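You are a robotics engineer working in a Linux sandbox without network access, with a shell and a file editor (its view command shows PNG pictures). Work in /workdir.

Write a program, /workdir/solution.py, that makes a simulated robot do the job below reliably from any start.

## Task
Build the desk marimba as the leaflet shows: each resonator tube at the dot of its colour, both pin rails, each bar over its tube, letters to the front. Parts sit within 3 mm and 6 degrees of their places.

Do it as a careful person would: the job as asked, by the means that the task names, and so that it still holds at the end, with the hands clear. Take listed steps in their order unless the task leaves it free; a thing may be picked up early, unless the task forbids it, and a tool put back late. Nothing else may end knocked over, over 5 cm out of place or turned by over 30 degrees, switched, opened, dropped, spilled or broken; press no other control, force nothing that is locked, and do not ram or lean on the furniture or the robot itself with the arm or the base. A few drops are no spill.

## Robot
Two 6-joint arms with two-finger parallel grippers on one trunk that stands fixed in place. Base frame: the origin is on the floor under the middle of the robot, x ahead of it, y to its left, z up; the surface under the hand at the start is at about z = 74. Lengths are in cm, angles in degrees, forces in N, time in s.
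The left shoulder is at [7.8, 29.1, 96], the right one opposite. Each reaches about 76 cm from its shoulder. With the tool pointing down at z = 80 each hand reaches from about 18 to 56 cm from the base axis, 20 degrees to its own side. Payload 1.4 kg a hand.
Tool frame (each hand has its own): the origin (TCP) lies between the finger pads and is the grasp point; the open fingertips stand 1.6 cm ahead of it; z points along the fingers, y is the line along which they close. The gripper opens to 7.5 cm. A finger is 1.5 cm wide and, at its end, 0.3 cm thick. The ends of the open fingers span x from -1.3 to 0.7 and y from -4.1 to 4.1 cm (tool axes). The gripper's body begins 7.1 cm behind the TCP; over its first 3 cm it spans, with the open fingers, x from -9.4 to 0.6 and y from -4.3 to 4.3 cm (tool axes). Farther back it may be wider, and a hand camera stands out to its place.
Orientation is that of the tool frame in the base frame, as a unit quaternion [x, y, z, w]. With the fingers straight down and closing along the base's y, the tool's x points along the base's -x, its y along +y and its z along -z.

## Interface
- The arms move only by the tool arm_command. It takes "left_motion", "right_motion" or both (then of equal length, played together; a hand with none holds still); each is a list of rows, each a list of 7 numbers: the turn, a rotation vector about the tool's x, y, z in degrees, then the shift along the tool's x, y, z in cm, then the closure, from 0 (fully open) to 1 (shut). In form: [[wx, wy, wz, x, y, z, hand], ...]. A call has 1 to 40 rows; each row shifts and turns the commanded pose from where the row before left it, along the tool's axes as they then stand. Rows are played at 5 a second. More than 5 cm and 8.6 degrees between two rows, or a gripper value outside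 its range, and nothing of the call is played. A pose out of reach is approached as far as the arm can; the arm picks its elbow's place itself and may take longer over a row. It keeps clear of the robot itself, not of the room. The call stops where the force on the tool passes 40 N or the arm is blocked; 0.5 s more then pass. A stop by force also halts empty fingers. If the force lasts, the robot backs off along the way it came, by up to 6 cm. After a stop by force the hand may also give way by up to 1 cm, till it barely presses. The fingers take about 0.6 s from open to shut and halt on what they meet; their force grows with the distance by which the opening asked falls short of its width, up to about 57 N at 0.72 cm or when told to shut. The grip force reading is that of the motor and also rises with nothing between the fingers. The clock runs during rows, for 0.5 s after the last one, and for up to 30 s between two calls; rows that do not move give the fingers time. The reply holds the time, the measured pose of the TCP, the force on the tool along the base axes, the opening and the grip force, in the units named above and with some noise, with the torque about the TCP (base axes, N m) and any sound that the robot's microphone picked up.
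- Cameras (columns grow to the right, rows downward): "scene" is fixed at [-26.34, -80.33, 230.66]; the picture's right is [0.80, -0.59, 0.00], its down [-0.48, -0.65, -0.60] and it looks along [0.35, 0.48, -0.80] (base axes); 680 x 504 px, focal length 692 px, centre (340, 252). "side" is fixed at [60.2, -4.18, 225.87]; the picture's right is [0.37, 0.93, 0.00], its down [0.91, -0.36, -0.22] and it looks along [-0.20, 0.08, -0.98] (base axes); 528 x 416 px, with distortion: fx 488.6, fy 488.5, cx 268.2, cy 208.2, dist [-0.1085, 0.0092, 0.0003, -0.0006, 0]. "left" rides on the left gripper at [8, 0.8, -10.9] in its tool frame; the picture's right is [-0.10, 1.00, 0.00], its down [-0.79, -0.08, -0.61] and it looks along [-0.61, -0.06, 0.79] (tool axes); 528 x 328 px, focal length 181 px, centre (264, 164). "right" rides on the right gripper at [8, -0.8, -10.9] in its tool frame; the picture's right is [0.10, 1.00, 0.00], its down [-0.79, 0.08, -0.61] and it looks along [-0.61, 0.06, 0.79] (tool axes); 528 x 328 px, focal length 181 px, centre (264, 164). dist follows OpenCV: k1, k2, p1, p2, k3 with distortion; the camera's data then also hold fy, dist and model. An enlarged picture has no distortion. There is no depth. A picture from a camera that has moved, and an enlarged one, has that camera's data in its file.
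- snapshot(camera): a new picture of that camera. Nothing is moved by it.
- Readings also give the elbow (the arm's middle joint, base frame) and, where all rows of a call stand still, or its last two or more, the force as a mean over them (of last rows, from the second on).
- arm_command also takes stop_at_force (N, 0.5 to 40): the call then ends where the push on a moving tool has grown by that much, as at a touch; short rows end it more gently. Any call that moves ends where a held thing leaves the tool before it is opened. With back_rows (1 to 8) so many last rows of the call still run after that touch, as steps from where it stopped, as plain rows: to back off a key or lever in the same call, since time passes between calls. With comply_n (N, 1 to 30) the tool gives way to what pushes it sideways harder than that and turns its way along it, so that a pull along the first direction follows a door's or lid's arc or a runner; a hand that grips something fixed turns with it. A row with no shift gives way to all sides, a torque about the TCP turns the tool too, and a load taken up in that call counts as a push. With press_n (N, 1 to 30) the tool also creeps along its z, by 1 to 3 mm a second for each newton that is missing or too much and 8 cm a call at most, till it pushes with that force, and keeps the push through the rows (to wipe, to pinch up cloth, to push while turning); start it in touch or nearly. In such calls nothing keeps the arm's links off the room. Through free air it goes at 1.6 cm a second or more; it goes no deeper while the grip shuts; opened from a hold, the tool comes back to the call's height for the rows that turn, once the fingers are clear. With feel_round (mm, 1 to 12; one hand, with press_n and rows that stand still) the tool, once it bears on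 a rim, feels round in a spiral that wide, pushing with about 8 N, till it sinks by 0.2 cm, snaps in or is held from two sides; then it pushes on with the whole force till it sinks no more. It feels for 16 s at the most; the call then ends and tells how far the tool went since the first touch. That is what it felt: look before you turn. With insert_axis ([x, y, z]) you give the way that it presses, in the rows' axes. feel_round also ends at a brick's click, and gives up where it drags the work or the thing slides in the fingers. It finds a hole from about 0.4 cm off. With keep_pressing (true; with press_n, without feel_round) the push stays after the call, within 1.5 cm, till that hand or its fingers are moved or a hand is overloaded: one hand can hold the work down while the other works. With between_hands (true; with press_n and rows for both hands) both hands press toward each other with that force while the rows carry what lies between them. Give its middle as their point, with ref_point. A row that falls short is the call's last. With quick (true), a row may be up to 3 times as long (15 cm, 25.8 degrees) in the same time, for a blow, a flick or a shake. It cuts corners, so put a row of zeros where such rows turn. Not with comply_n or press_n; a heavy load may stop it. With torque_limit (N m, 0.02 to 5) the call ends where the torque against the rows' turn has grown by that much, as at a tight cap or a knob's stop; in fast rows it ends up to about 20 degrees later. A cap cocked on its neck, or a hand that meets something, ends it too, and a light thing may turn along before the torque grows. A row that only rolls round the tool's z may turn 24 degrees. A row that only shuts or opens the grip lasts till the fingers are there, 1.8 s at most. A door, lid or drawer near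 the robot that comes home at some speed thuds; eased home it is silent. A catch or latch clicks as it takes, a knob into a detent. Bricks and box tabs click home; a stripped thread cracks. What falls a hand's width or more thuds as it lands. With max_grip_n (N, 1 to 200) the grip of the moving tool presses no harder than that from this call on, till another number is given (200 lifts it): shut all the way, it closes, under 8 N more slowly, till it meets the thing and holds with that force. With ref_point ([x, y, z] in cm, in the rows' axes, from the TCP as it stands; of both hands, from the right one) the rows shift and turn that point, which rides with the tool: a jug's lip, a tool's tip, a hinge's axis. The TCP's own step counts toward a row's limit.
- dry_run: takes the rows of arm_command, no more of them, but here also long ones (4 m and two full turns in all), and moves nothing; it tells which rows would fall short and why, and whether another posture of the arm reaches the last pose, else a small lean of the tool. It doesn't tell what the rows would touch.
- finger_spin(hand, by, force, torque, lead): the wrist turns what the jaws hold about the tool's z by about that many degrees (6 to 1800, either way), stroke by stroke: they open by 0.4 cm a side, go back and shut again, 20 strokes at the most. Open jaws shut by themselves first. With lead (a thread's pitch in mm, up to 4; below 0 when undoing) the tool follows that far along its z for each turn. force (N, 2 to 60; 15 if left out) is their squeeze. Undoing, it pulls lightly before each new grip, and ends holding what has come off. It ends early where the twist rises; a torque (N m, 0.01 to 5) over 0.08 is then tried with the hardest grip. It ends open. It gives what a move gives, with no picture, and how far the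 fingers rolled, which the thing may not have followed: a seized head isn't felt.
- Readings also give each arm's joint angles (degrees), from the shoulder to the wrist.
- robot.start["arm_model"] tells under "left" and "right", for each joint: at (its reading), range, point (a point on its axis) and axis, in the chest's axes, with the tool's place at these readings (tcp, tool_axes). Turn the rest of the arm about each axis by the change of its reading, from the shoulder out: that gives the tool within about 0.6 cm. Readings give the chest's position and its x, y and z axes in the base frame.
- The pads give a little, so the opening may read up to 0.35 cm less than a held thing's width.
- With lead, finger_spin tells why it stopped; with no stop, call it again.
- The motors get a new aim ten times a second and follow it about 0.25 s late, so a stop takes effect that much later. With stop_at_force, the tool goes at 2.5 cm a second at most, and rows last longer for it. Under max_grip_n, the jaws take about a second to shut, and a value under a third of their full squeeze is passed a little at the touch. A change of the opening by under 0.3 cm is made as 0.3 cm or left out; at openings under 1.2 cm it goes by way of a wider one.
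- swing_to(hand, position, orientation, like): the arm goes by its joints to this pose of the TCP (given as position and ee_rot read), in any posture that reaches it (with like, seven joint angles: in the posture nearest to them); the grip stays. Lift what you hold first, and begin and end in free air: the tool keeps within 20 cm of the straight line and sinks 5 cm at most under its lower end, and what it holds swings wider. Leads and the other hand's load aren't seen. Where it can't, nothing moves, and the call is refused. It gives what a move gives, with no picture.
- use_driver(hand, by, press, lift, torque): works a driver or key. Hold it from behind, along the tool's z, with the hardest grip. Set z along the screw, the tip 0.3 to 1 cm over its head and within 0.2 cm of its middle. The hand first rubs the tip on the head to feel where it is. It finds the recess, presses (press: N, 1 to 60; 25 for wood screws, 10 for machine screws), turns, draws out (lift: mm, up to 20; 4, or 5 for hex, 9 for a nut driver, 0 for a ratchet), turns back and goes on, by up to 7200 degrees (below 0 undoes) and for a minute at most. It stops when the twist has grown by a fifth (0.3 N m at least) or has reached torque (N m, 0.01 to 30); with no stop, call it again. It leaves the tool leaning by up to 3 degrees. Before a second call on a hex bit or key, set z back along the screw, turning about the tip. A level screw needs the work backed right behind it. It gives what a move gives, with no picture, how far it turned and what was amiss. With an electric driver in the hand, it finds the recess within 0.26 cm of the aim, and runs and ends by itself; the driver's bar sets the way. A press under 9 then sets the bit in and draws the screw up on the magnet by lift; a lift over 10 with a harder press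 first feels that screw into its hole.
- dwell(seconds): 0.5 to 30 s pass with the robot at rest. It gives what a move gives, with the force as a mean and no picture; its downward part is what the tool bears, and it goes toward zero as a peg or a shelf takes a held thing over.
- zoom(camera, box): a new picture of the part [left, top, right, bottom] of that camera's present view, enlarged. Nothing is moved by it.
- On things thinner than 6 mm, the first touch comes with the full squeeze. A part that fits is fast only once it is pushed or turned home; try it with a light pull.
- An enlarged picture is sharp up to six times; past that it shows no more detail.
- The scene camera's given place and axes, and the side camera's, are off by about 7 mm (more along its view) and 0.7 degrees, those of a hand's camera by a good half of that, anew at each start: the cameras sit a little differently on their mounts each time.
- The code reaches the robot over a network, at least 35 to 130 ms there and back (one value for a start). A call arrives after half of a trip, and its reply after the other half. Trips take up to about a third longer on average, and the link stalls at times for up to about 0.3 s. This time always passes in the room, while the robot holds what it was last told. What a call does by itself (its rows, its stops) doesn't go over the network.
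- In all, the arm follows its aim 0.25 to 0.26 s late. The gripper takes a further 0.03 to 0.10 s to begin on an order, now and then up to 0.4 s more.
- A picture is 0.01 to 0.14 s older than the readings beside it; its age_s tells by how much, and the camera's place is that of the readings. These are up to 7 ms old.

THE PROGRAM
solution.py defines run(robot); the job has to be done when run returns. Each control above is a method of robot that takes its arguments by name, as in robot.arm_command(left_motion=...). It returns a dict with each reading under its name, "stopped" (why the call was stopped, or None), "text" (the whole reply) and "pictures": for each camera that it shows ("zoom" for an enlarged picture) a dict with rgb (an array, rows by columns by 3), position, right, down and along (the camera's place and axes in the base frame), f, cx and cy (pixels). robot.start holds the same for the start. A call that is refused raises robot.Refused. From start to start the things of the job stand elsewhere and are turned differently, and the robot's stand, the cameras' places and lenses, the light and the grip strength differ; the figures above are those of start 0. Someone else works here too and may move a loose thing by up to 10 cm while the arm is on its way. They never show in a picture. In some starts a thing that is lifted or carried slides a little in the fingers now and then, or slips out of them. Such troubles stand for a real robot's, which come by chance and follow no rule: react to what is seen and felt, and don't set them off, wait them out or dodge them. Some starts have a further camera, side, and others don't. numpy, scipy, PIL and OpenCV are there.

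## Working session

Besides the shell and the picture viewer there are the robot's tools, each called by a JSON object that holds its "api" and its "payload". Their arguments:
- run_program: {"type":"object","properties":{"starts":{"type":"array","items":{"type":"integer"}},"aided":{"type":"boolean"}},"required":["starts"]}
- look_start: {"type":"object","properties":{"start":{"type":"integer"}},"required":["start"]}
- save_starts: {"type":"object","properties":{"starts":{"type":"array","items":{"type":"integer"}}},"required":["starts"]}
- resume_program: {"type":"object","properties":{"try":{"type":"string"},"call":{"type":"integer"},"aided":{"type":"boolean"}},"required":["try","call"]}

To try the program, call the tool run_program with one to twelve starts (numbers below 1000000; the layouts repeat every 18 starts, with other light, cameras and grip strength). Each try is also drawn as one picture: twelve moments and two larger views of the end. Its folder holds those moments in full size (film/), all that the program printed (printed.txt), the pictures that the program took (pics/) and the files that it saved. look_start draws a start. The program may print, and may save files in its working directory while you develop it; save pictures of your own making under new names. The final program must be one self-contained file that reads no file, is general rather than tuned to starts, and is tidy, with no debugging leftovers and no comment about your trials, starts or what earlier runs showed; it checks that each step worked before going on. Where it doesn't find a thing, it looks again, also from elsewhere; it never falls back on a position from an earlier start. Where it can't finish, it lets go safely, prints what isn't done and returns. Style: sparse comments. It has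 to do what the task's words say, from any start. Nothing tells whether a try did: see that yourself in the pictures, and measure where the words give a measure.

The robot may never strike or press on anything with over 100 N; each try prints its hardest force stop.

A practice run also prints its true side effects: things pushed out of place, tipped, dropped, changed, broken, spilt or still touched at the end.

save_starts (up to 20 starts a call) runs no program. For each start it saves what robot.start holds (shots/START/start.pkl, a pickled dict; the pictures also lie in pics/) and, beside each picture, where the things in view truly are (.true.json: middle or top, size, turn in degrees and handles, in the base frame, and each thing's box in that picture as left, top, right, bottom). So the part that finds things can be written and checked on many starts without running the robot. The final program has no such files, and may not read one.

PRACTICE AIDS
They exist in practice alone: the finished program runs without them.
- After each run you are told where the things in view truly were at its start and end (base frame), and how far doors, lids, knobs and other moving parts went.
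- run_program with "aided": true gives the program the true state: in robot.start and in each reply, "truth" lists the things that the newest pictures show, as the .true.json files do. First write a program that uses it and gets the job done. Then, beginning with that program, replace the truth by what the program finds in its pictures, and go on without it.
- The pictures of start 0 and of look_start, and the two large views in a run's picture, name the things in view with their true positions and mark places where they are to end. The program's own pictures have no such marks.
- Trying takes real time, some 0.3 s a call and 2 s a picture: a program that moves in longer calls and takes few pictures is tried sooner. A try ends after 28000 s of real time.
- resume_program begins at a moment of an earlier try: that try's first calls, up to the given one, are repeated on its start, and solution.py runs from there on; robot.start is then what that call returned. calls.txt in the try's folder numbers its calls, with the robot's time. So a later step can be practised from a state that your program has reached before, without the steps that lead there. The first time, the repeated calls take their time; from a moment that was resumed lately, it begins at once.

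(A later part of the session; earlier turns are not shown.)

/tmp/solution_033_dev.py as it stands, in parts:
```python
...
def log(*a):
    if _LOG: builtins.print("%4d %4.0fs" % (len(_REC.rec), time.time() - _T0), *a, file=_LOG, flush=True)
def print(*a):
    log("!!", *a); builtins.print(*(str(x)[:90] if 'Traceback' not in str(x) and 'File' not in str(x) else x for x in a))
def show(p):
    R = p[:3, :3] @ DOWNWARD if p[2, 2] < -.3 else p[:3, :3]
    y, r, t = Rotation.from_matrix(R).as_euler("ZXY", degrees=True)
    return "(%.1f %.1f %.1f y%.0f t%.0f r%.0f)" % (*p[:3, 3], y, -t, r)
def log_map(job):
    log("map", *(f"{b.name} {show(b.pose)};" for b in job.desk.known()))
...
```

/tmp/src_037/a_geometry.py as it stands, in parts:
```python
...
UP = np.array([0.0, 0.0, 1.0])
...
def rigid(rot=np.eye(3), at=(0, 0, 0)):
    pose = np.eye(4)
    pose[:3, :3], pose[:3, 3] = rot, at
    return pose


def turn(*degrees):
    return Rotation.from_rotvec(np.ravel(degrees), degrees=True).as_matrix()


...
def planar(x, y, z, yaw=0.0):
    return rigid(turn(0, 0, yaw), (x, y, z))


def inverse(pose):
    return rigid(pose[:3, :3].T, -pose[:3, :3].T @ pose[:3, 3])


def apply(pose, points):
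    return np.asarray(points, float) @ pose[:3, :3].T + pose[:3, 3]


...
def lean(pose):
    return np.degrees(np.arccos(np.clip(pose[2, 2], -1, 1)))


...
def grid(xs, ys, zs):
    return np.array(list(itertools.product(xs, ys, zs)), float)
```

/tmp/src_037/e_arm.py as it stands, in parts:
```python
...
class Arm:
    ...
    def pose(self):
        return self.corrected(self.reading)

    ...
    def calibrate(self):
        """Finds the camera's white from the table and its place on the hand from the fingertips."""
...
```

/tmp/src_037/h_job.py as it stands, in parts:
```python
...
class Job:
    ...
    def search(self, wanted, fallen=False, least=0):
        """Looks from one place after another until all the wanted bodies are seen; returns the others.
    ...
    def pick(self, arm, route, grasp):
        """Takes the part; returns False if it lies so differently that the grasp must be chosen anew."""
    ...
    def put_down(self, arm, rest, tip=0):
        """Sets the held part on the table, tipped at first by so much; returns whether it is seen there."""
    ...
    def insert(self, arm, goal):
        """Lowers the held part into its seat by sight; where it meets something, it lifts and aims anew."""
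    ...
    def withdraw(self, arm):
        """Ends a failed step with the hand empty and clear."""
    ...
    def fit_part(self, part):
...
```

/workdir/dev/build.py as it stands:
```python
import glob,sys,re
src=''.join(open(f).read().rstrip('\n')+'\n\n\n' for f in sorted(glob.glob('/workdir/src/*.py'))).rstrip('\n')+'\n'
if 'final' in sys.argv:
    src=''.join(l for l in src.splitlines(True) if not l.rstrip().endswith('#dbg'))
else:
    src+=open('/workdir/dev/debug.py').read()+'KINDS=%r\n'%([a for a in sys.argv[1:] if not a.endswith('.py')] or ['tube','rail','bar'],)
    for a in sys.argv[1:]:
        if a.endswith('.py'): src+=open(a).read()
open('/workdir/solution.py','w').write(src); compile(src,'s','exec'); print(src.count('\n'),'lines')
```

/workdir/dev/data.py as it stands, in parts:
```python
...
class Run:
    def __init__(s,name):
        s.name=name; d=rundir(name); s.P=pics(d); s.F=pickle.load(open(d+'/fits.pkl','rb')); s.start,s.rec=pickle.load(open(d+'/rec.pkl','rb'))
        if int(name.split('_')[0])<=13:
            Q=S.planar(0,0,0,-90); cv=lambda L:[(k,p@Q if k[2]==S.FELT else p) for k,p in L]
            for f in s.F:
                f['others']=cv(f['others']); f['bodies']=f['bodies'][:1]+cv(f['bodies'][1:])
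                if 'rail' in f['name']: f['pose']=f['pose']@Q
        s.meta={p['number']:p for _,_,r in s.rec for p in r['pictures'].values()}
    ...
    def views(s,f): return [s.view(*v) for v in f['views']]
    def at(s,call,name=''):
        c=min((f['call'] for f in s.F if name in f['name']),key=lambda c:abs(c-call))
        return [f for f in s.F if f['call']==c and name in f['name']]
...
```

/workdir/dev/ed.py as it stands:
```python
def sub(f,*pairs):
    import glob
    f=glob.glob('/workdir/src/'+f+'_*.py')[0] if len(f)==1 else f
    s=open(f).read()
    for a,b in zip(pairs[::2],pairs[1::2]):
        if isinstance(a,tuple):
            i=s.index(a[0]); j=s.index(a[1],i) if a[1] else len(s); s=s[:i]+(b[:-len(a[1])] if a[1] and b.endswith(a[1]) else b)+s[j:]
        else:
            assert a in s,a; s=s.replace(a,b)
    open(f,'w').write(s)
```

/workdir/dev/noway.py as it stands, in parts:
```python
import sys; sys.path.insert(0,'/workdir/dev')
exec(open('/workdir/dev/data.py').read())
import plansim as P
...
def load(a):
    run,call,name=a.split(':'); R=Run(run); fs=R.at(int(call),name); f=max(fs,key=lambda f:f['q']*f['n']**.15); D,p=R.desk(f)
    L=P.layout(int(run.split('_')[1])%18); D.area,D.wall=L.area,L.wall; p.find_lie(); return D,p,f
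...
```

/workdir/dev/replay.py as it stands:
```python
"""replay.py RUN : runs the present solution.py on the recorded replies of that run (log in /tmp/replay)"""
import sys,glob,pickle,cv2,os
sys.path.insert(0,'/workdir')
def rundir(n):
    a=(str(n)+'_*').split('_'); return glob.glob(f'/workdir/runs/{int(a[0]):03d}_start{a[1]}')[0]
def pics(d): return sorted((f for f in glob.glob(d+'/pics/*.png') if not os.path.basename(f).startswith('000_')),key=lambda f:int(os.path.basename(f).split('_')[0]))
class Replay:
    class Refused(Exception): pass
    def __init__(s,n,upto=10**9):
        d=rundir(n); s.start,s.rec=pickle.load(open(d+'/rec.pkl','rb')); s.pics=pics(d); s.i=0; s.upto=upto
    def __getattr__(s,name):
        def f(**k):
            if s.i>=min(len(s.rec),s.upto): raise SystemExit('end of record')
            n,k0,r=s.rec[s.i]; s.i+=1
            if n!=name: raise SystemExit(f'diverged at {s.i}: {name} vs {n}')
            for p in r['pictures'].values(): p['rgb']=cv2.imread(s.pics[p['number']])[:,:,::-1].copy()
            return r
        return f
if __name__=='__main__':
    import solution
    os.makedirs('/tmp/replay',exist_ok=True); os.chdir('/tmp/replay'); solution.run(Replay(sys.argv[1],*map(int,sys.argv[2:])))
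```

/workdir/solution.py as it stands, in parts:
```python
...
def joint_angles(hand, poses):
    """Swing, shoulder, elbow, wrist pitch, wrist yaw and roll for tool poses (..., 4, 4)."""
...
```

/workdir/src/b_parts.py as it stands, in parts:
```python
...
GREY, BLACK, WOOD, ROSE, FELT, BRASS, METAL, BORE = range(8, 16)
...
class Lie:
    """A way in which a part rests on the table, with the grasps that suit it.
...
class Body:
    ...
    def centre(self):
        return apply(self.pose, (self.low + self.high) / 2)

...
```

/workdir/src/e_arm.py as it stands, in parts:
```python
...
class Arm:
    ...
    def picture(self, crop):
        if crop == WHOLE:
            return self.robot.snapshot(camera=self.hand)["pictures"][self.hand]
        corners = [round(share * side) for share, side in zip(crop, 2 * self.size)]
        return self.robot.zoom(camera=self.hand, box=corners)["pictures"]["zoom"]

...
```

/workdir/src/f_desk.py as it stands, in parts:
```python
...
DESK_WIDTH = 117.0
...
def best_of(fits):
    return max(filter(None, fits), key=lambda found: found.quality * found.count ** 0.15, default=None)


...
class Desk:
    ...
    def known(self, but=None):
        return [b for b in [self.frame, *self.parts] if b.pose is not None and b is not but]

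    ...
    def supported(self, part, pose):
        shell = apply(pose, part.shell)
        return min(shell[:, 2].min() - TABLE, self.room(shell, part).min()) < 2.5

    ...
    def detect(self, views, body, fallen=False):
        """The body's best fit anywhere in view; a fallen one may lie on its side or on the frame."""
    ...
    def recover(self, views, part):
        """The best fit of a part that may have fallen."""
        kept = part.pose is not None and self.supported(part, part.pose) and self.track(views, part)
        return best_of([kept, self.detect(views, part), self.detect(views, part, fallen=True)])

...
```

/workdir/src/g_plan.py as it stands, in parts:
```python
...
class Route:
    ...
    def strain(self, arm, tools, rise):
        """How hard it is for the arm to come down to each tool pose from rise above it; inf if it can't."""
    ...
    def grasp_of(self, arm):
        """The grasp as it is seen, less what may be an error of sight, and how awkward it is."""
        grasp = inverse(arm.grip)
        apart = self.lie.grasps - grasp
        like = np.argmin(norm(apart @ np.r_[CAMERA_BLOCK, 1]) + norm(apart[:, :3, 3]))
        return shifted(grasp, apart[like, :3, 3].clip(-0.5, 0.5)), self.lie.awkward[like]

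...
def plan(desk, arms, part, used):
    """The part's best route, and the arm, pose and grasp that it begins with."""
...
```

View /tmp/a.png

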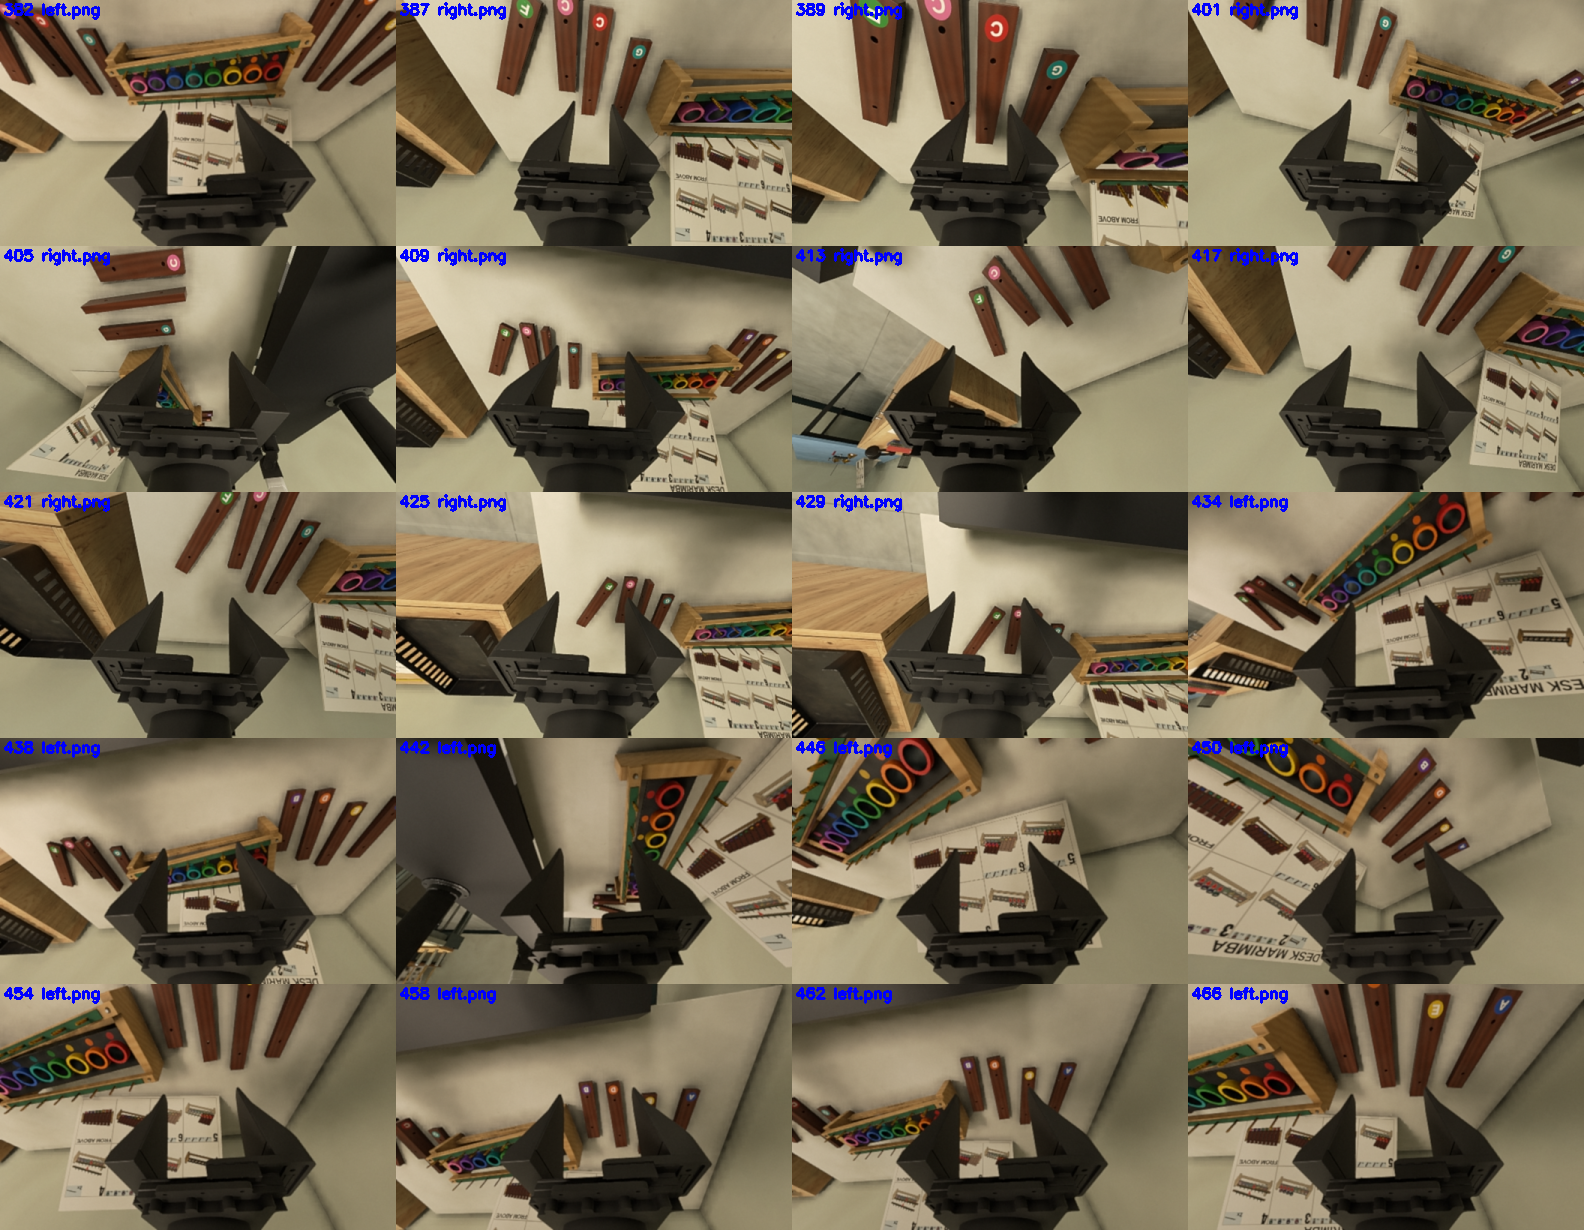

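```bash
cd /workdir && python3 - <<'E'
import sys; sys.path.insert(0,'dev')
from ed import sub
sub('b',"""        on_edge = [Lie(ROSE, 1.5, grid([-0.9 * side], (-3.5, 0, 3.5), [0.75]), rest=rigid(turn(0, 90 * side, 0), 1.7 * UP),
                       then=upright, tips=(42 * side,), hinge=(0, 1, 0)) for side in (-1, 1)]
""","""        on_edge = [Lie(ROSE, 1.5, grid([-0.9 * side], (-3.5, 0, 3.5), [0.75]), then=upright, tips=(42 * side,),
                       rest=rigid(turn(0, 90 * side, 0), 1.7 * UP), hinge=(0, 1, 0)) for side in (-1, 1)]
""")
E
cat > dev/x_edge.py <<'E'
MOVES = 0
def _build(self):
    desk = self.desk
    for p in desk.tubes + desk.rails: p.seated = True
    for arm in self.arms: arm.calibrate()
    self.search([desk.frame, *desk.bars[1:]], least=4)
    corners = np.vstack([apply(b.pose, b.shell) for b in desk.known()] + [[(18, 35, 74), (22, 54, 74), (22, -35, 74)]])
    desk.area = cv2.convexHull(corners[:, :2].astype(np.float32))[:, 0]; desk.wall = 9 + DESK_WIDTH / 2
    log_map(self)
    bar = desk.bars[0]; bar.pose = planar(43, -21, 84, -90); self.tried.add(bar); rng = np.random.default_rng(1)
    for i in range(MOVES):
        for j in range(5):
            keep, lie = bar.pose, bar.lie
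            bar.pose = planar(*bar.centre[:2], 84, -90)
            miss = self.search([bar], fallen=True)
            log("EDGE", i, j, "missed" if miss else (bar.lies.index(bar.lie), show(bar.pose @ inverse(bar.lie.rest)), bar.centre, bar.pose[:3, 2]))
            if lie and (miss or bar.lie not in bar.lies[2:] or i): bar.pose, bar.lie = keep, lie
        self.sought.clear()
        for _ in range(4):
            arm = None
            try:
                route, arm, bar.pose, grasp = plan(desk, self.arms, bar, [])
                if not self.pick(arm, route, grasp): continue
                stops = route.stops[0]
                cost = route.strain(arm, stops @ route.grasp_of(arm)[0], 3) + rng.uniform(0, 12, len(stops))
                log("EDGE put", show(stops[cost.argmin()] @ inverse(bar.lie.rest)), self.put_down(arm, stops[cost.argmin()]))
                break
            except self.mishaps as m:
                print(m)
                if arm: self.withdraw(arm)
                self.search([bar], fallen=True)
    bar.pose = planar(*bar.centre[:2], 84, -90)
    self.fit_part(bar)
Job.build = _build
E
echo "MOVES = 4" > dev/x_moves.py; python3 dev/build.py dev/x_edge.py dev/x_moves.py
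```

```text
1799 lines
```

{"api": "resume_program", "payload": {"try": "037_start310", "call": 400}}

```text
start 310: the program ran to its end; ended at 1581 s after 528 calls; force stops 0; side effects: none; picture: runs/038_start310/film.png
truly, at the start (base frame, cm): marimba frame middle [42.2, 9.0, 78.9], turned -82.0 degrees; resonator tube middle [22.9, 45.8, 77.7], turned -59.0 degrees; tone bar middle [43.2, -22.4, 74.7], turned -90.0 degrees; resonator tube middle [29.2, -20.8, 77.2], turned -97.0 degrees; tone bar middle [37.7, 39.2, 74.7], turned -86.0 degrees; resonator tube middle [18.1, 35.3, 76.8], turned -88.0 degrees; tone bar middle [41.2, 46.9, 74.7], turned -92.0 degrees; resonator tube middle [24.4, -35.5, 76.6], turned -111.0 degrees; tone bar middle [41.1, -36.2, 74.7], turned -117.0 degrees; resonator tube middle [22.8, 54.7, 76.3], turned -76.0 degrees; tone bar middle [45.0, -15.1, 74.7], turned -89.0 degrees; resonator tube middle [23.1, -14.8, 76.0], turned -99.0 degrees; tone bar middle [40.1, 55.9, 74.7], turned -97.0 degrees; resonator tube middle [23.9, 39.4, 75.7], turned -91.0 degrees; tone bar middle [35.3, 32.3, 74.7], turned -90.0 degrees; resonator tube middle [21.8, -28.5, 75.6], turned -102.0 degrees
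truly, at the end (base frame, cm): marimba frame middle [42.2, 9.1, 78.9], turned -82.0 degrees; resonator tube middle [40.3, 23.2, 79.1], turned -146.0 degrees; tone bar middle [40.2, 23.3, 84.4], turned -82.0 degrees; resonator tube middle [40.9, 19.2, 79.6], turned -76.0 degrees; tone bar middle [37.7, 39.2, 74.7], turned -86.0 degrees; resonator tube middle [41.5, 15.2, 80.0], turned 164.0 degrees; tone bar middle [41.2, 46.9, 74.7], turned -92.0 degrees; resonator tube middle [42.0, 11.1, 80.1], turned 44.0 degrees; tone bar middle [41.1, -36.2, 74.7], turned -117.0 degrees; resonator tube middle [42.4, 7.1, 80.5], turned -131.0 degrees; tone bar middle [45.0, -15.1, 74.7], turned -89.0 degrees; resonator tube middle [42.9, 3.0, 80.8], turned -66.0 degrees; tone bar middle [40.1, 55.9, 74.7], turned -97.0 degrees; resonator tube middle [43.5, -1.0, 81.0], turned 142.0 degrees; tone bar middle [35.3, 32.3, 74.7], turned -90.0 degrees; resonator tube middle [44.2, -5.1, 81.2], turned -134.0 degrees
Not in place: orange bar, yellow bar, green bar, teal bar, blue bar, purple bar, pink bar
```

```bash
cd /workdir; dev/lg 38_310 0 999 170 'EDGE|!!|missed red|plan|gap|grip|put|TEXT|sits red'
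```

```text
63 missed red bar
67 EDGE 0 0 (3, '(42.5 -23.1 74.0 y93 t-0 r0)', array([42.45, -22.32, 75.7]), array([-.04, 1. , .]))
71 missed red bar
75 missed red bar
79 EDGE 0 1 (3, '(42.7 -22.8 74.0 y93 t-0 r0)', array([42.63, -22. , 75.7]), array([-.04, 1. , .]))
83 missed red bar
87 missed red bar
91 missed red bar
95 missed red bar
99 EDGE 0 2 (3, '(42.4 -22.8 74.0 y93 t-0 r0)', array([42.41, -22.03, 75.7]), array([-.05, 1. , .]))
103 missed red bar
107 missed red bar
111 EDGE 0 3 (2, '(42.6 -22.7 74.0 y-87 t-0 r0)', array([42.6 , -21.97, 75.7]), array([-.05, 1. , .]))
115 missed red bar
119 missed red bar
123 missed red bar
128 missed red bar
132 missed red bar
136 missed red bar
141 missed red bar
145 EDGE 0 4 (2, '(42.7 -23.0 74.0 y-87 t-0 r0)', array([42.62, -22.26, 75.7]), array([-.05, 1. , .]))
145 plan red bar 2 right (42.2 -22.3 77.6 y3 t20 r0) makeshift 0 totals [6.64]
153 gap 1.47 [-2.9 -.9 2.9]
155 grip 1.00/61 [.22 .28 .09] [.03 .05 .03]
157 grip 1.00/53 [-.04 -.25 -.25] [-.03 -.05 -.01]
159 grip .99/53 [.01 .04 .21] [.01 .03 .01]
160 put (32.5 -23.3 75.7 y-90 t90 r-0) [. -.5 2.5]
163 EDGE put (32.5 -23.3 74.0 y-90 t-0 r0) True
168 EDGE 1 0 (3, '(32.3 -23.1 74.0 y90 t-0 r0)', array([32.26, -22.39, 75.7]), array([., 1., .]))
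172 missed red bar
176 missed red bar
180 missed red bar
184 missed red bar
188 EDGE 1 1 (2, '(32.2 -23.2 74.0 y-90 t-0 r0)', array([32.21, -22.4 , 75.7]), array([-., 1., .]))
192 missed red bar
196 missed red bar
200 missed red bar
204 missed red bar
208 missed red bar
212 missed red bar
216 missed red bar
221 EDGE 1 2 (2, '(33.9 -21.4 74.0 y-89 t-0 r0)', array([33.85, -20.67, 75.7]), array([-.02, 1. , .]))
226 missed red bar
230 missed red bar
234 missed red bar
239 missed red bar
243 missed red bar
248 EDGE 1 3 (2, '(32.1 -23.0 74.0 y-90 t-0 r0)', array([32.14, -22.28, 75.7]), array([-., 1., .]))
253 EDGE 1 4 (2, '(33.8 -21.4 74.0 y-89 t-0 r0)', array([33.81, -20.67, 75.7]), array([-.01, 1. , .]))
253 plan red bar 2 right (32.1 -22.5 77.6 y-0 t20 r0) makeshift 0 totals [6.33]
262 gap 1.47 [-2.1 -.7 .6]
264 grip 1.00/61 [.11 .34 .16] [.06 .08 .04]
266 grip 1.00/55 [-.04 -.01 -.56] [-.01 .05 -.]
268 grip 1.00/54 [-.01 -.17 .32] [-.02 -.08 -.01]
269 put (29.1 -5.1 75.7 y-30 t90 r0) [.1 -.4 .3]
272 EDGE put (29.0 -5.3 74.0 y-30 t-0 r0) True
277 missed red bar
281 EDGE 2 0 (3, '(28.6 -4.9 74.0 y150 t-0 r0)', array([27.95, -4.56, 75.7]), array([-.87, .5 , .]))
285 missed red bar
289 EDGE 2 1 (3, '(28.4 -4.8 74.0 y150 t-0 r0)', array([27.75, -4.41, 75.7]), array([-.87, .5 , .]))
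294 missed red bar
298 missed red bar
303 missed red bar
308 EDGE 2 2 (3, '(28.3 -4.0 74.0 y-28 t-0 r0)', array([29.01, -4.37, 75.7]), array([.89, -.46, .]))
312 EDGE 2 3 (2, '(29.7 -3.5 74.0 y-28 t-0 r0)', array([29.08, -3.12, 75.7]), array([-.88, .47, .]))
316 missed red bar
321 missed red bar
325 EDGE 2 4 (2, '(28.3 -4.9 74.0 y-29 t-0 r0)', array([27.6 , -4.54, 75.7]), array([-.88, .48, .]))
325 plan red bar 2 right (28.1 -5.5 77.6 y60 t20 r0) makeshift 0 totals [6.59]
333 gap 1.47 [-1.7 -1.1 1.3]
335 grip 1.00/62 [.08 -.19 -.4] [-.02 .03 .01]
337 grip .91/54 [-.06 -.11 -.25] [-.01 -. -.01]
339 grip 1.00/55 [.03 -.13 .17] [-.01 -.02 -.]
340 put (32.6 -17.1 75.9 y-30 t90 r0) [-1.4 -.2 13.2]
343 EDGE put (32.5 -17.3 74.0 y-30 t-0 r0) True
348 missed red bar
352 EDGE 3 0 (2, '(33.3 -17.2 74.0 y-29 t-0 r0)', array([32.67, -16.78, 75.7]), array([-.87, .49, .]))
356 missed red bar
360 EDGE 3 1 (2, '(33.4 -17.1 74.0 y-29 t-0 r0)', array([32.74, -16.74, 75.7]), array([-.87, .49, .]))
364 missed red bar
368 missed red bar
372 missed red bar
376 missed red bar
380 missed red bar
385 EDGE 3 2 (2, '(34.3 -14.9 74.0 y-28 t-0 r0)', array([33.61, -14.54, 75.7]), array([-.88, .47, .]))
390 missed red bar
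394 missed red bar
399 missed red bar
404 missed red bar
408 missed red bar
412 missed red bar
417 EDGE 3 3 (2, '(34.3 -16.1 74.0 y-27 t-0 r0)', array([33.64, -15.8 , 75.7]), array([-.89, .46, .]))
422 missed red bar
426 missed red bar
431 EDGE 3 4 (2, '(34.2 -14.9 74.0 y-28 t-0 r0)', array([33.57, -14.52, 75.7]), array([-.88, .47, .]))
431 plan red bar 2 right (32.3 -16.2 77.6 y60 t20 r0) makeshift 0 totals [6.32]
440 gap 1.47 [-1.9 -.1 .1]
442 grip .96/61 [.05 .65 .29] [.1 .09 .05]
444 grip 1.00/54 [-.02 -.09 .08] [-.01 -.03 -.]
446 grip 1.00/55 [-.11 -.01 .05] [. -. -.02]
447 put (25.3 -11.3 75.6 y0 t90 r-0) [-2. -.2 3.4]
450 EDGE put (25.5 -11.3 74.0 y-0 t-0 r0) True
455 missed red bar
459 plan red bar 2 right (25.0 -12.7 77.6 y91 t20 r0) makeshift 0 totals [6.67]
467 gap 1.47 [-.8 -1.5 -1.]
469 grip 1.00/62 [-.08 .19 .27] [.04 .04 .02]
471 grip 1.00/54 [-.12 -.01 .14] [. .04 -.01]
473 grip .99/55 [.17 -.24 -.37] [-.03 -.05 .]
474 put (28.2 -16.6 75.8 y-31 t40 r-0) [-.3 -1.2 6.4]
482 plan red bar 0 right (28.3 -17.3 76.0 y59 t20 r0) makeshift 0 totals [10.24]
490 gap 3.36 [-.3 -1.3 3.7]
492 grip .98/117 [.08 -.11 .01] [-.02 .07 .01]
494 grip .98/93 [-.03 -.04 .03] [-. -. -.01]
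496 grip .98/97 [-.14 -.07 -.02] [.01 -.01 .01]
497 put (25.5 18.7 74.0 y-0 t0 r0) [-2.3 -3.7 .5]
500 plan red bar 0 left (25.5 21.2 76.0 y90 t-0 r0) makeshift 0 totals [2.65]
509 gap 3.33 [-.5 .5 3.4]
511 grip .83/81 [.3 .68 .5] [.02 .07 .01]
515 grip .97/80 [.03 .04 -.01] [.01 .01 -.]
518 grip .94/80 [-.35 . -.02] [. .04 -.02]
520 grip .83/81 [.12 -.02 -.02] [-.01 -.06 .04]
522 grip .92/78 [-.15 -.02 -.02] [-.01 -.01 .04]
524 grip .89/75 [-.08 .01 -.] [. . -.]
527 sits red bar .90/155 0 [-. .02 -.04] [-. .02 -.11]
528 !! Not in place: orange bar, yellow bar, green bar, teal bar, blue bar, purple bar, pink bar
```

```bash
cd /workdir && python3 dev/build.py && cat > dev/edge_fp.py <<'E'
exec(open('/workdir/dev/data.py').read())
import os,collections,time
from multiprocessing import Pool
def one(name):
    try: R=Run(name)
    except Exception as e: return []
    G=collections.defaultdict(list); out=[]
    for f in R.F:
        if 'bar' in f['name'] and len(f['views'])==3 and f['call']>70: G[f['call'],f['name']].append(f)
    keys=[k for k,fs in G.items() if any(S.lean(f['pose'])>120 for f in fs) and len(fs)>=4]
    for k in keys[:8]:
        fs=G[k]; f=max(fs,key=lambda f:len(f['others'])); V=R.views(f); D,b=R.desk(f); lies=b.lies; b.pose=None
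        b.lies=lies[2:]; t=time.time(); new=D.detect(V,b,fallen=True); t=time.time()-t
        old=None
        if new:
            b.lies=lies[:2]; old=D.recover(V,b)
        d=lambda r:r and f'{S.show(r.pose)} {r.quality:.2f}/{r.count}/{r.score:.0f} h{r.hues}'
        out.append((name,k,bool(new),new and S.best_of([old,new]) is new,d(new),d(old),t))
    return out
names=[os.path.basename(d).replace('_start','_') for d in sorted(glob.glob('/workdir/runs/0*')) if int(sys.argv[1])<=int(os.path.basename(d)[:3])<=int(sys.argv[2]) and os.path.exists(d+'/fits.pkl')]
with Pool(2) as p:
    res=[]
    for o in p.imap(one,names):
        res+=o
        for r in o:
            if r[2]: print(*r[:2],'WINS' if r[3] else '',r[4],'| old',r[5],flush=True)
print(len(res),'cases',sum(r[2] for r in res),'fits',sum(bool(r[3]) for r in res),'wins, time',np.mean([r[6] for r in res]))
E
OMP_NUM_THREADS=1 timeout 570 python3 dev/edge_fp.py 18 33
```

```text
1764 linesmultiprocessing.pool.RemoteTraceback: 
"""
Traceback (most recent call last):
  File "/workdir/dev/edge_fp.py", line 13, in one
    b.lies=lies[2:]; t=time.time(); new=D.detect(V,b,fallen=True); t=time.time()-t
                                        ~~~~~~~~^^^^^^^^^^^^^^^^^
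  File "/workdir/solution.py", line 1092, in detect
    guesses = [pose for lie, height in itertools.product(lies, heights) for pose in candidates(
                                                                                    ~~~~~~~~~~^
  File "/workdir/solution.py", line 583, in candidates
    seeds = seeds[allowed(seeds)]
                  ~~~~~~~^^^^^^^
  File "/workdir/solution.py", line 1080, in on_desk
    near = (points[:, 2] < TABLE + PLATE_TOP + 0.4) | (self.room(points - 2 * UP, body) < 4)
                                                       ~~~~~~~~~^^^^^^^^^^^^^^^^^^^^^^^
  File "/workdir/solution.py", line 1012, in room
    room = np.minimum(plate_room(points), np.minimum(self.wall - points[..., 1], 4))
                                                     ~~~~~~~~~~^~~~~~~~~~~~~~~~
TypeError: unsupported operand type(s) for -: 'NoneType' and 'float'
"""

The above exception was the direct cause of the following exception:

Traceback (most recent call last):
  File "/workdir/dev/edge_fp.py", line 23, in <module>
    for o in p.imap(one,names):
             ~~~~~~^^^^^^^^^^^
TypeError: unsupported operand type(s) for -: 'NoneType' and 'float'
```

```bash
cd /workdir && sed -i 's/lies=b.lies; b.pose=None/lies=b.lies; b.pose=None; D.wall=D.frame.pose[1,3]+58/' dev/edge_fp.py && OMP_NUM_THREADS=1 timeout 570 python3 dev/edge_fp.py 18 33
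```

```text
018_34 (701, 'purple bar')  (39.6 36.3 78.5 y-93 t102 r6) 0.77/202/78 h1 | old (40.0 39.0 73.7 y-90 t-0 r1) 0.98/236/172 h1
019_33 (620, 'yellow bar')  (44.2 29.5 84.4 y-91 t89 r-1) 0.80/250/80 h1 | old (42.9 42.4 74.2 y-102 t1 r-0) 1.00/305/198 h1
022_107 (635, 'blue bar') WINS (28.3 7.4 76.4 y-0 t63 r4) 0.77/286/97 h1 | old None
023_10 (326, 'green bar') WINS (49.1 13.9 76.2 y-86 t-89 r2) 0.98/39/33 h1 | old None
023_15 (227, 'orange bar')  (44.6 29.8 83.8 y89 t-92 r1) 0.76/247/66 h1 | old (39.9 38.7 74.1 y-97 t-0 r0) 1.00/310/198 h1
023_7 (205, 'red bar')  (25.7 5.4 76.3 y4 t57 r2) 0.76/313/94 h1 | old (26.6 4.8 74.0 y4 t1 r1) 0.94/335/177 h1
023_7 (365, 'green bar') WINS (36.8 -18.9 75.6 y86 t-89 r-1) 1.00/290/165 h1 | old None
032_235 (474, 'red bar')  (28.6 -0.1 76.1 y-26 t70 r3) 0.76/286/89 h1 | old (29.9 -0.5 73.7 y-28 t-1 r-1) 0.94/309/165 h1
157 cases 8 fits 3 wins, time 2.9326938990574734
```

```bash
cd /workdir && dev/lg 38_310 60 468 400 'observe' | grep -o "red bar [0-9.]*/[0-9]*" | awk '{printf "%s ", $3}'; echo; python3 - <<'E'
exec(open('/workdir/dev/data.py').read())
import os,collections,re
for d in sorted(glob.glob('/workdir/runs/0*')):
    if int(os.path.basename(d)[:3])<15 or not os.path.exists(d+'/log.txt'): continue
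    L=open(d+'/log.txt').read().splitlines()
    for i,l in enumerate(L):
        m=re.search(r'plan (\w+ bar) 1 ',l)
        if m:
            q=[re.search(m[1]+r' ([\d.]+/\d+)',x) for x in L[i-2:i+10] if 'observe' in x]
            print(os.path.basename(d),l.split()[0],m[1],[x[1] for x in q if x])
R=Run('22_107'); fs=R.at(635,'blue bar'); f=max(fs,key=lambda f:f['q']); print(S.show(f['pose']),f['q'],f['n'])
E
```

```text
1.00/286 1.00/221 1.00/282 .98/220 1.00/286 1.00/78 1.00/93 1.00/121 1.00/88 .99/359 1.00/356 .77/237 1.00/353 .87/181 1.00/77 1.00/94 .99/121 .95/90 1.00/242 1.00/238 .97/275 .92/288 1.00/169 1.00/80 .95/92 .91/121 .94/93 .92/287 .93/282 .82/223 .92/234 .86/211 1.00/77 1.00/53 .91/120 1.00/90 .90/337 1.00/80 1.00/54 1.00/73 
017_start3 2485 teal bar ['0.99/53', '0.94/37']
017_start3 2497 teal bar ['0.64/199', '0.71/49']
017_start3 2509 teal bar ['0.81/192', '0.81/210']
017_start3 2518 teal bar ['0.81/210']
017_start8 2723 yellow bar ['0.64/265']
017_start8 2732 yellow bar ['0.91/132', '1.00/31', '0.92/49', '1.00/43']
017_start8 3616 green bar ['0.88/129', '1.00/36', '0.91/28']
018_start30 911 teal bar ['1.00/334', '1.00/77', '1.00/90', '0.97/115']
018_start30 937 teal bar ['1.00/338', '1.00/50', '1.00/79', '1.00/105']
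018_start30 963 teal bar ['1.00/345', '0.95/72', '0.98/75']
018_start30 981 teal bar ['1.00/330', '1.00/56', '1.00/85', '1.00/108']
018_start30 999 teal bar ['1.00/193', '1.00/87', '1.00/77', '0.98/94']
018_start30 1029 teal bar ['0.75/217', '0.79/89']
018_start30 1041 teal bar ['0.79/196', '0.78/96', '0.83/109', '0.85/128']
018_start30 1061 teal bar ['0.79/111', '0.88/92', '0.87/104', '0.85/126']
022_start103 617 green bar ['0.92/236', '1.00/89', '1.00/80', '1.00/98']
022_start103 646 green bar ['0.89/197', '0.83/94', '0.83/110']
022_start103 661 green bar ['0.98/326', '0.99/80', '0.93/77', '0.98/95']
022_start103 690 green bar ['1.00/220', '0.85/95', '0.83/109', '0.87/123']
022_start107 592 blue bar ['0.97/251', '0.86/99']
022_start107 605 blue bar ['0.97/255', '1.00/85', '1.00/70', '0.99/93']
022_start107 635 blue bar ['0.97/277', '0.82/94', '0.81/117']
022_start107 725 blue bar ['0.99/233', '0.78/98', '0.79/118']
022_start107 740 blue bar ['0.98/269', '0.93/99', '0.87/108', '0.92/124']
023_start10 316 green bar ['0.93/105']
023_start10 351 green bar ['0.75/230', '0.96/64', '0.91/89', '0.98/99']
023_start10 370 green bar ['1.00/87', '0.81/92', '0.81/106', '0.80/123']
023_start15 337 yellow bar ['1.00/169', '0.99/60', '0.99/86', '0.98/103']
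023_start15 355 yellow bar ['0.88/87', '0.85/80', '0.82/96', '0.95/115']
023_start5 225 red bar ['0.93/123', '0.94/61']
023_start5 239 red bar ['0.99/332', '0.90/83']
023_start5 252 red bar ['0.99/257', '1.00/66', '1.00/90', '1.00/108']
023_start5 270 red bar ['1.00/87', '0.84/246', '0.91/100', '0.94/116']
023_start5 621 yellow bar ['1.00/281', '0.99/58', '1.00/85', '1.00/106']
023_start5 645 yellow bar ['0.97/325']
023_start5 655 yellow bar ['0.97/296', '0.84/96', '0.84/108', '0.75/313']
023_start7 679 green bar ['0.74/210']
023_start7 754 purple bar ['0.77/39']
023_start7 782 purple bar ['0.78/29']
(29.4 7.6 75.5 y178 t-3 r1) 0.9656486167117166 277
```

```bash
cd /workdir && python3 - <<'E'
import sys; sys.path.insert(0,'dev')
from ed import sub
sub('f',"""                    and (not fallen or self.supported(body, found.pose)))
""","""                    and (body not in self.bars or lean(found.pose) < 45 or found.quality > 0.82)
                    and (not fallen or self.supported(body, found.pose)))
""")
E
cat > dev/shots.py <<'E'
"""shots.py RUN_START from to [kind] [cols]: pictures of a run by call -> /tmp/a.png"""
import sys,cv2,numpy as np; sys.path.insert(0,'/workdir/dev')
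from replay import pics,rundir
d=rundir(sys.argv[1]); P=pics(d); C=[l.split() for l in open(d+'/calls.txt')]
C=[c for c in C if c[3] in('snapshot','zoom')]; kind=(sys.argv[4:] or ['snapshot'])[0]; cols=int((sys.argv[5:] or [5])[0]); w=1600//cols
ims=[]
for p,c in zip(P,C):
    if kind in c[3] and int(sys.argv[2])<=int(c[0])<=int(sys.argv[3]):
        im=cv2.resize(cv2.imread(p),(w,w*328//528),interpolation=cv2.INTER_AREA); cv2.putText(im,c[0]+' '+p.split('_')[-1][0],(3,14),0,.5,(255,0,0),2); ims.append(im)
ims=ims[:cols*(cols+1)]
while len(ims)%cols: ims.append(ims[0]*0)
cv2.imwrite('/tmp/a.png',np.vstack([np.hstack(ims[i:i+cols]) for i in range(0,len(ims),cols)]))
E
grep -v "arm_command$\|snapshot$\|zoom$" runs/037_start301/calls.txt | head; python3 dev/shots.py 37_301 440 570
```

```text
(no output)
```

View /tmp/a.png

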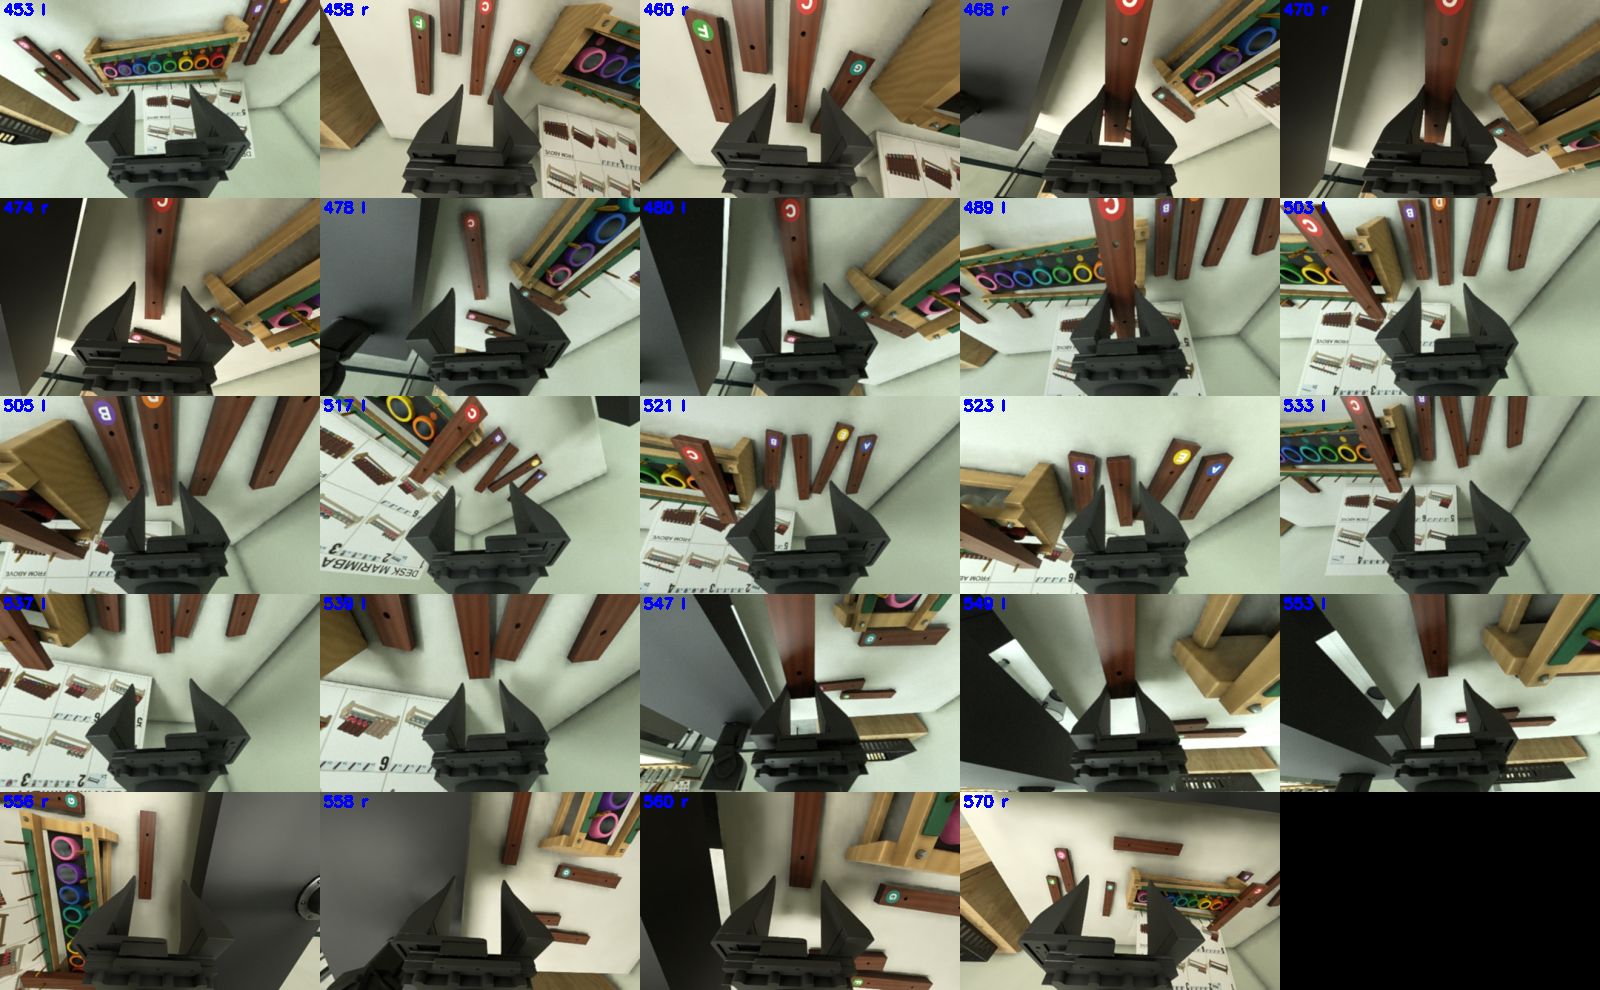

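```bash
cd /workdir && sed -n '553,612p' runs/037_start301/calls.txt | awk '{printf "%s:%s:%s ", $1,$2,substr($4,1,1)}'; echo; python3 - <<'E'
import sys,json,numpy as np; sys.path[:0]=['/workdir','/workdir/dev']
from replay import pics,rundir
import solution as S
d=rundir('37_301'); P=pics(d); C=[l.split() for l in open(d+'/calls.txt')]; C=[c for c in C if c[3] in('snapshot','zoom')]
def cam(p):
    j=json.load(open(p[:-4]+'.json')); return S.rigid(S.Rotation.from_matrix(np.transpose([j[k] for k in('right','down','along')])).as_matrix(),j['position'])
M={'right':S.rigid(S.Rotation.from_matrix(np.transpose([[.1,1,0],[-.79,.08,-.61],[-.61,.06,.79]])).as_matrix(),(8,-.8,-10.9)),'left':S.rigid(S.Rotation.from_matrix(np.transpose([[-.1,1,0],[-.79,-.08,-.61],[-.61,-.06,.79]])).as_matrix(),(8,.8,-10.9))}
for p,c in zip(P,C):
    k=p.split('_')[-1][:-4]
    if k!='zoom': h=k
    if 553<=int(c[0])<=610:
        T=cam(p)@S.inverse(M[h]); print(c[0],h,S.show(T),S.joint_angles(h,T).round())
E
python3 dev/shots.py 37_301 560 606 o
```

```text
553:769.6:s 554:776.2:a 555:781.1:a 556:781.2:s 557:788.5:a 558:788.5:s 559:792.0:a 560:792.0:s 561:793.5:a 562:793.5:z 563:794.9:a 564:795.9:a 565:798.5:a 566:801.6:a 567:803.0:a 568:806.8:a 569:808.1:a 570:808.2:s 571:808.2:z 572:808.3:z 573:818.7:a 574:818.8:s 575:821.7:a 576:821.7:s 577:823.4:a 578:823.5:z 579:824.9:a 580:827.5:a 581:828.6:a 582:828.7:z 583:835.2:a 584:835.2:s 585:837.4:a 586:837.5:s 587:839.3:a 588:847.8:a 589:848.8:a 590:850.1:a 591:851.9:a 592:851.9:s 593:858.2:a 594:862.0:a 595:863.4:a 596:863.4:s 597:863.5:z 598:863.5:z 599:874.3:a 600:874.3:s 601:874.4:z 602:874.4:z 603:885.1:a 604:889.9:a 605:890.0:s 606:893.4:a 607:893.4:s 608:896.9:a 609:896.9:z 610:898.5:a 611:899.4:a 612:902.0:a 
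553 left (25.9 -12.9 80.9 y-90 t14 r1) [-66.  49.  74.  44.  -5.  24.]
556 right (23.2 -0.5 90.1 y89 t-18 r-0) [ 66.  42.  71.  84.  -8. -22.]
558 right (18.2 -15.0 90.3 y-89 t-19 r3) [ 24. -35. 152.  52.  17. 115.]
560 right (25.7 -11.7 79.6 y-91 t-20 r0) [ 24.   9. 151.  11.  18. 116.]
562 right (26.1 -11.1 77.2 y-91 t-20 r1) [ 25.  17. 151.   3.  18. 117.]
570 right (25.6 -11.4 97.4 y0 t0 r1) [ 37.   6. 100.  73.   1.  37.]
571 right (25.6 -11.4 97.4 y0 t0 r1) [ 37.   6. 100.  73.   1.  37.]
572 right (25.6 -11.4 97.4 y0 t0 r1) [ 37.   6. 100.  73.   1.  37.]
574 right (23.3 -0.6 90.2 y90 t-19 r-1) [ 66.  43.  70.  85.  -8. -22.]
576 right (25.8 5.6 79.9 y90 t-19 r-0) [ 67.  69.  45.  84.  -8. -23.]
578 right (25.8 5.7 77.9 y90 t-20 r-0) [ 67.  72.  43.  83.  -8. -23.]
582 right (26.0 6.2 78.1 y90 t-19 r-1) [ 67.  72.  43.  82.  -8. -22.]
584 right (25.5 16.5 104.8 y89 t-93 r-2) [ 58.   8. 123. -37.  31.  -4.]
586 right (25.5 16.9 92.8 y90 t-92 r-2) [ 58.  29. 131. -67.  32.  -4.]
592 right (25.7 5.4 80.9 y90 t28 r-2) [ 59.  26. 115.  14.  12. -29.]
596 left (29.9 22.2 93.7 y-79 t12 r1) [-20.  -6. 119.  60.  -9.  58.]
597 left (29.9 22.2 93.7 y-79 t12 r1) [-20.  -6. 119.  60.  -9.  58.]
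598 left (29.9 22.2 93.7 y-79 t12 r1) [-20.  -6. 119.  60.  -9.  58.]
600 left (26.0 11.9 98.1 y-1 t2 r-3) [-36.   4. 100.  73.  -1. -35.]
601 left (26.0 11.9 98.1 y-1 t2 r-3) [-36.   4. 100.  73.  -1. -35.]
602 left (26.0 12.0 98.1 y-1 t2 r-3) [-36.   4. 100.  73.  -1. -35.]
605 right (26.4 12.2 90.2 y88 t28 r-0) [ 62.  31.  85.  39.  11. -24.]
607 right (25.8 14.9 80.6 y90 t28 r-1) [ 64.  42.  89.  23.  11. -24.]
609 right (25.8 14.9 77.9 y90 t29 r-1) [ 64.  45.  91.  18.  11. -24.]
```

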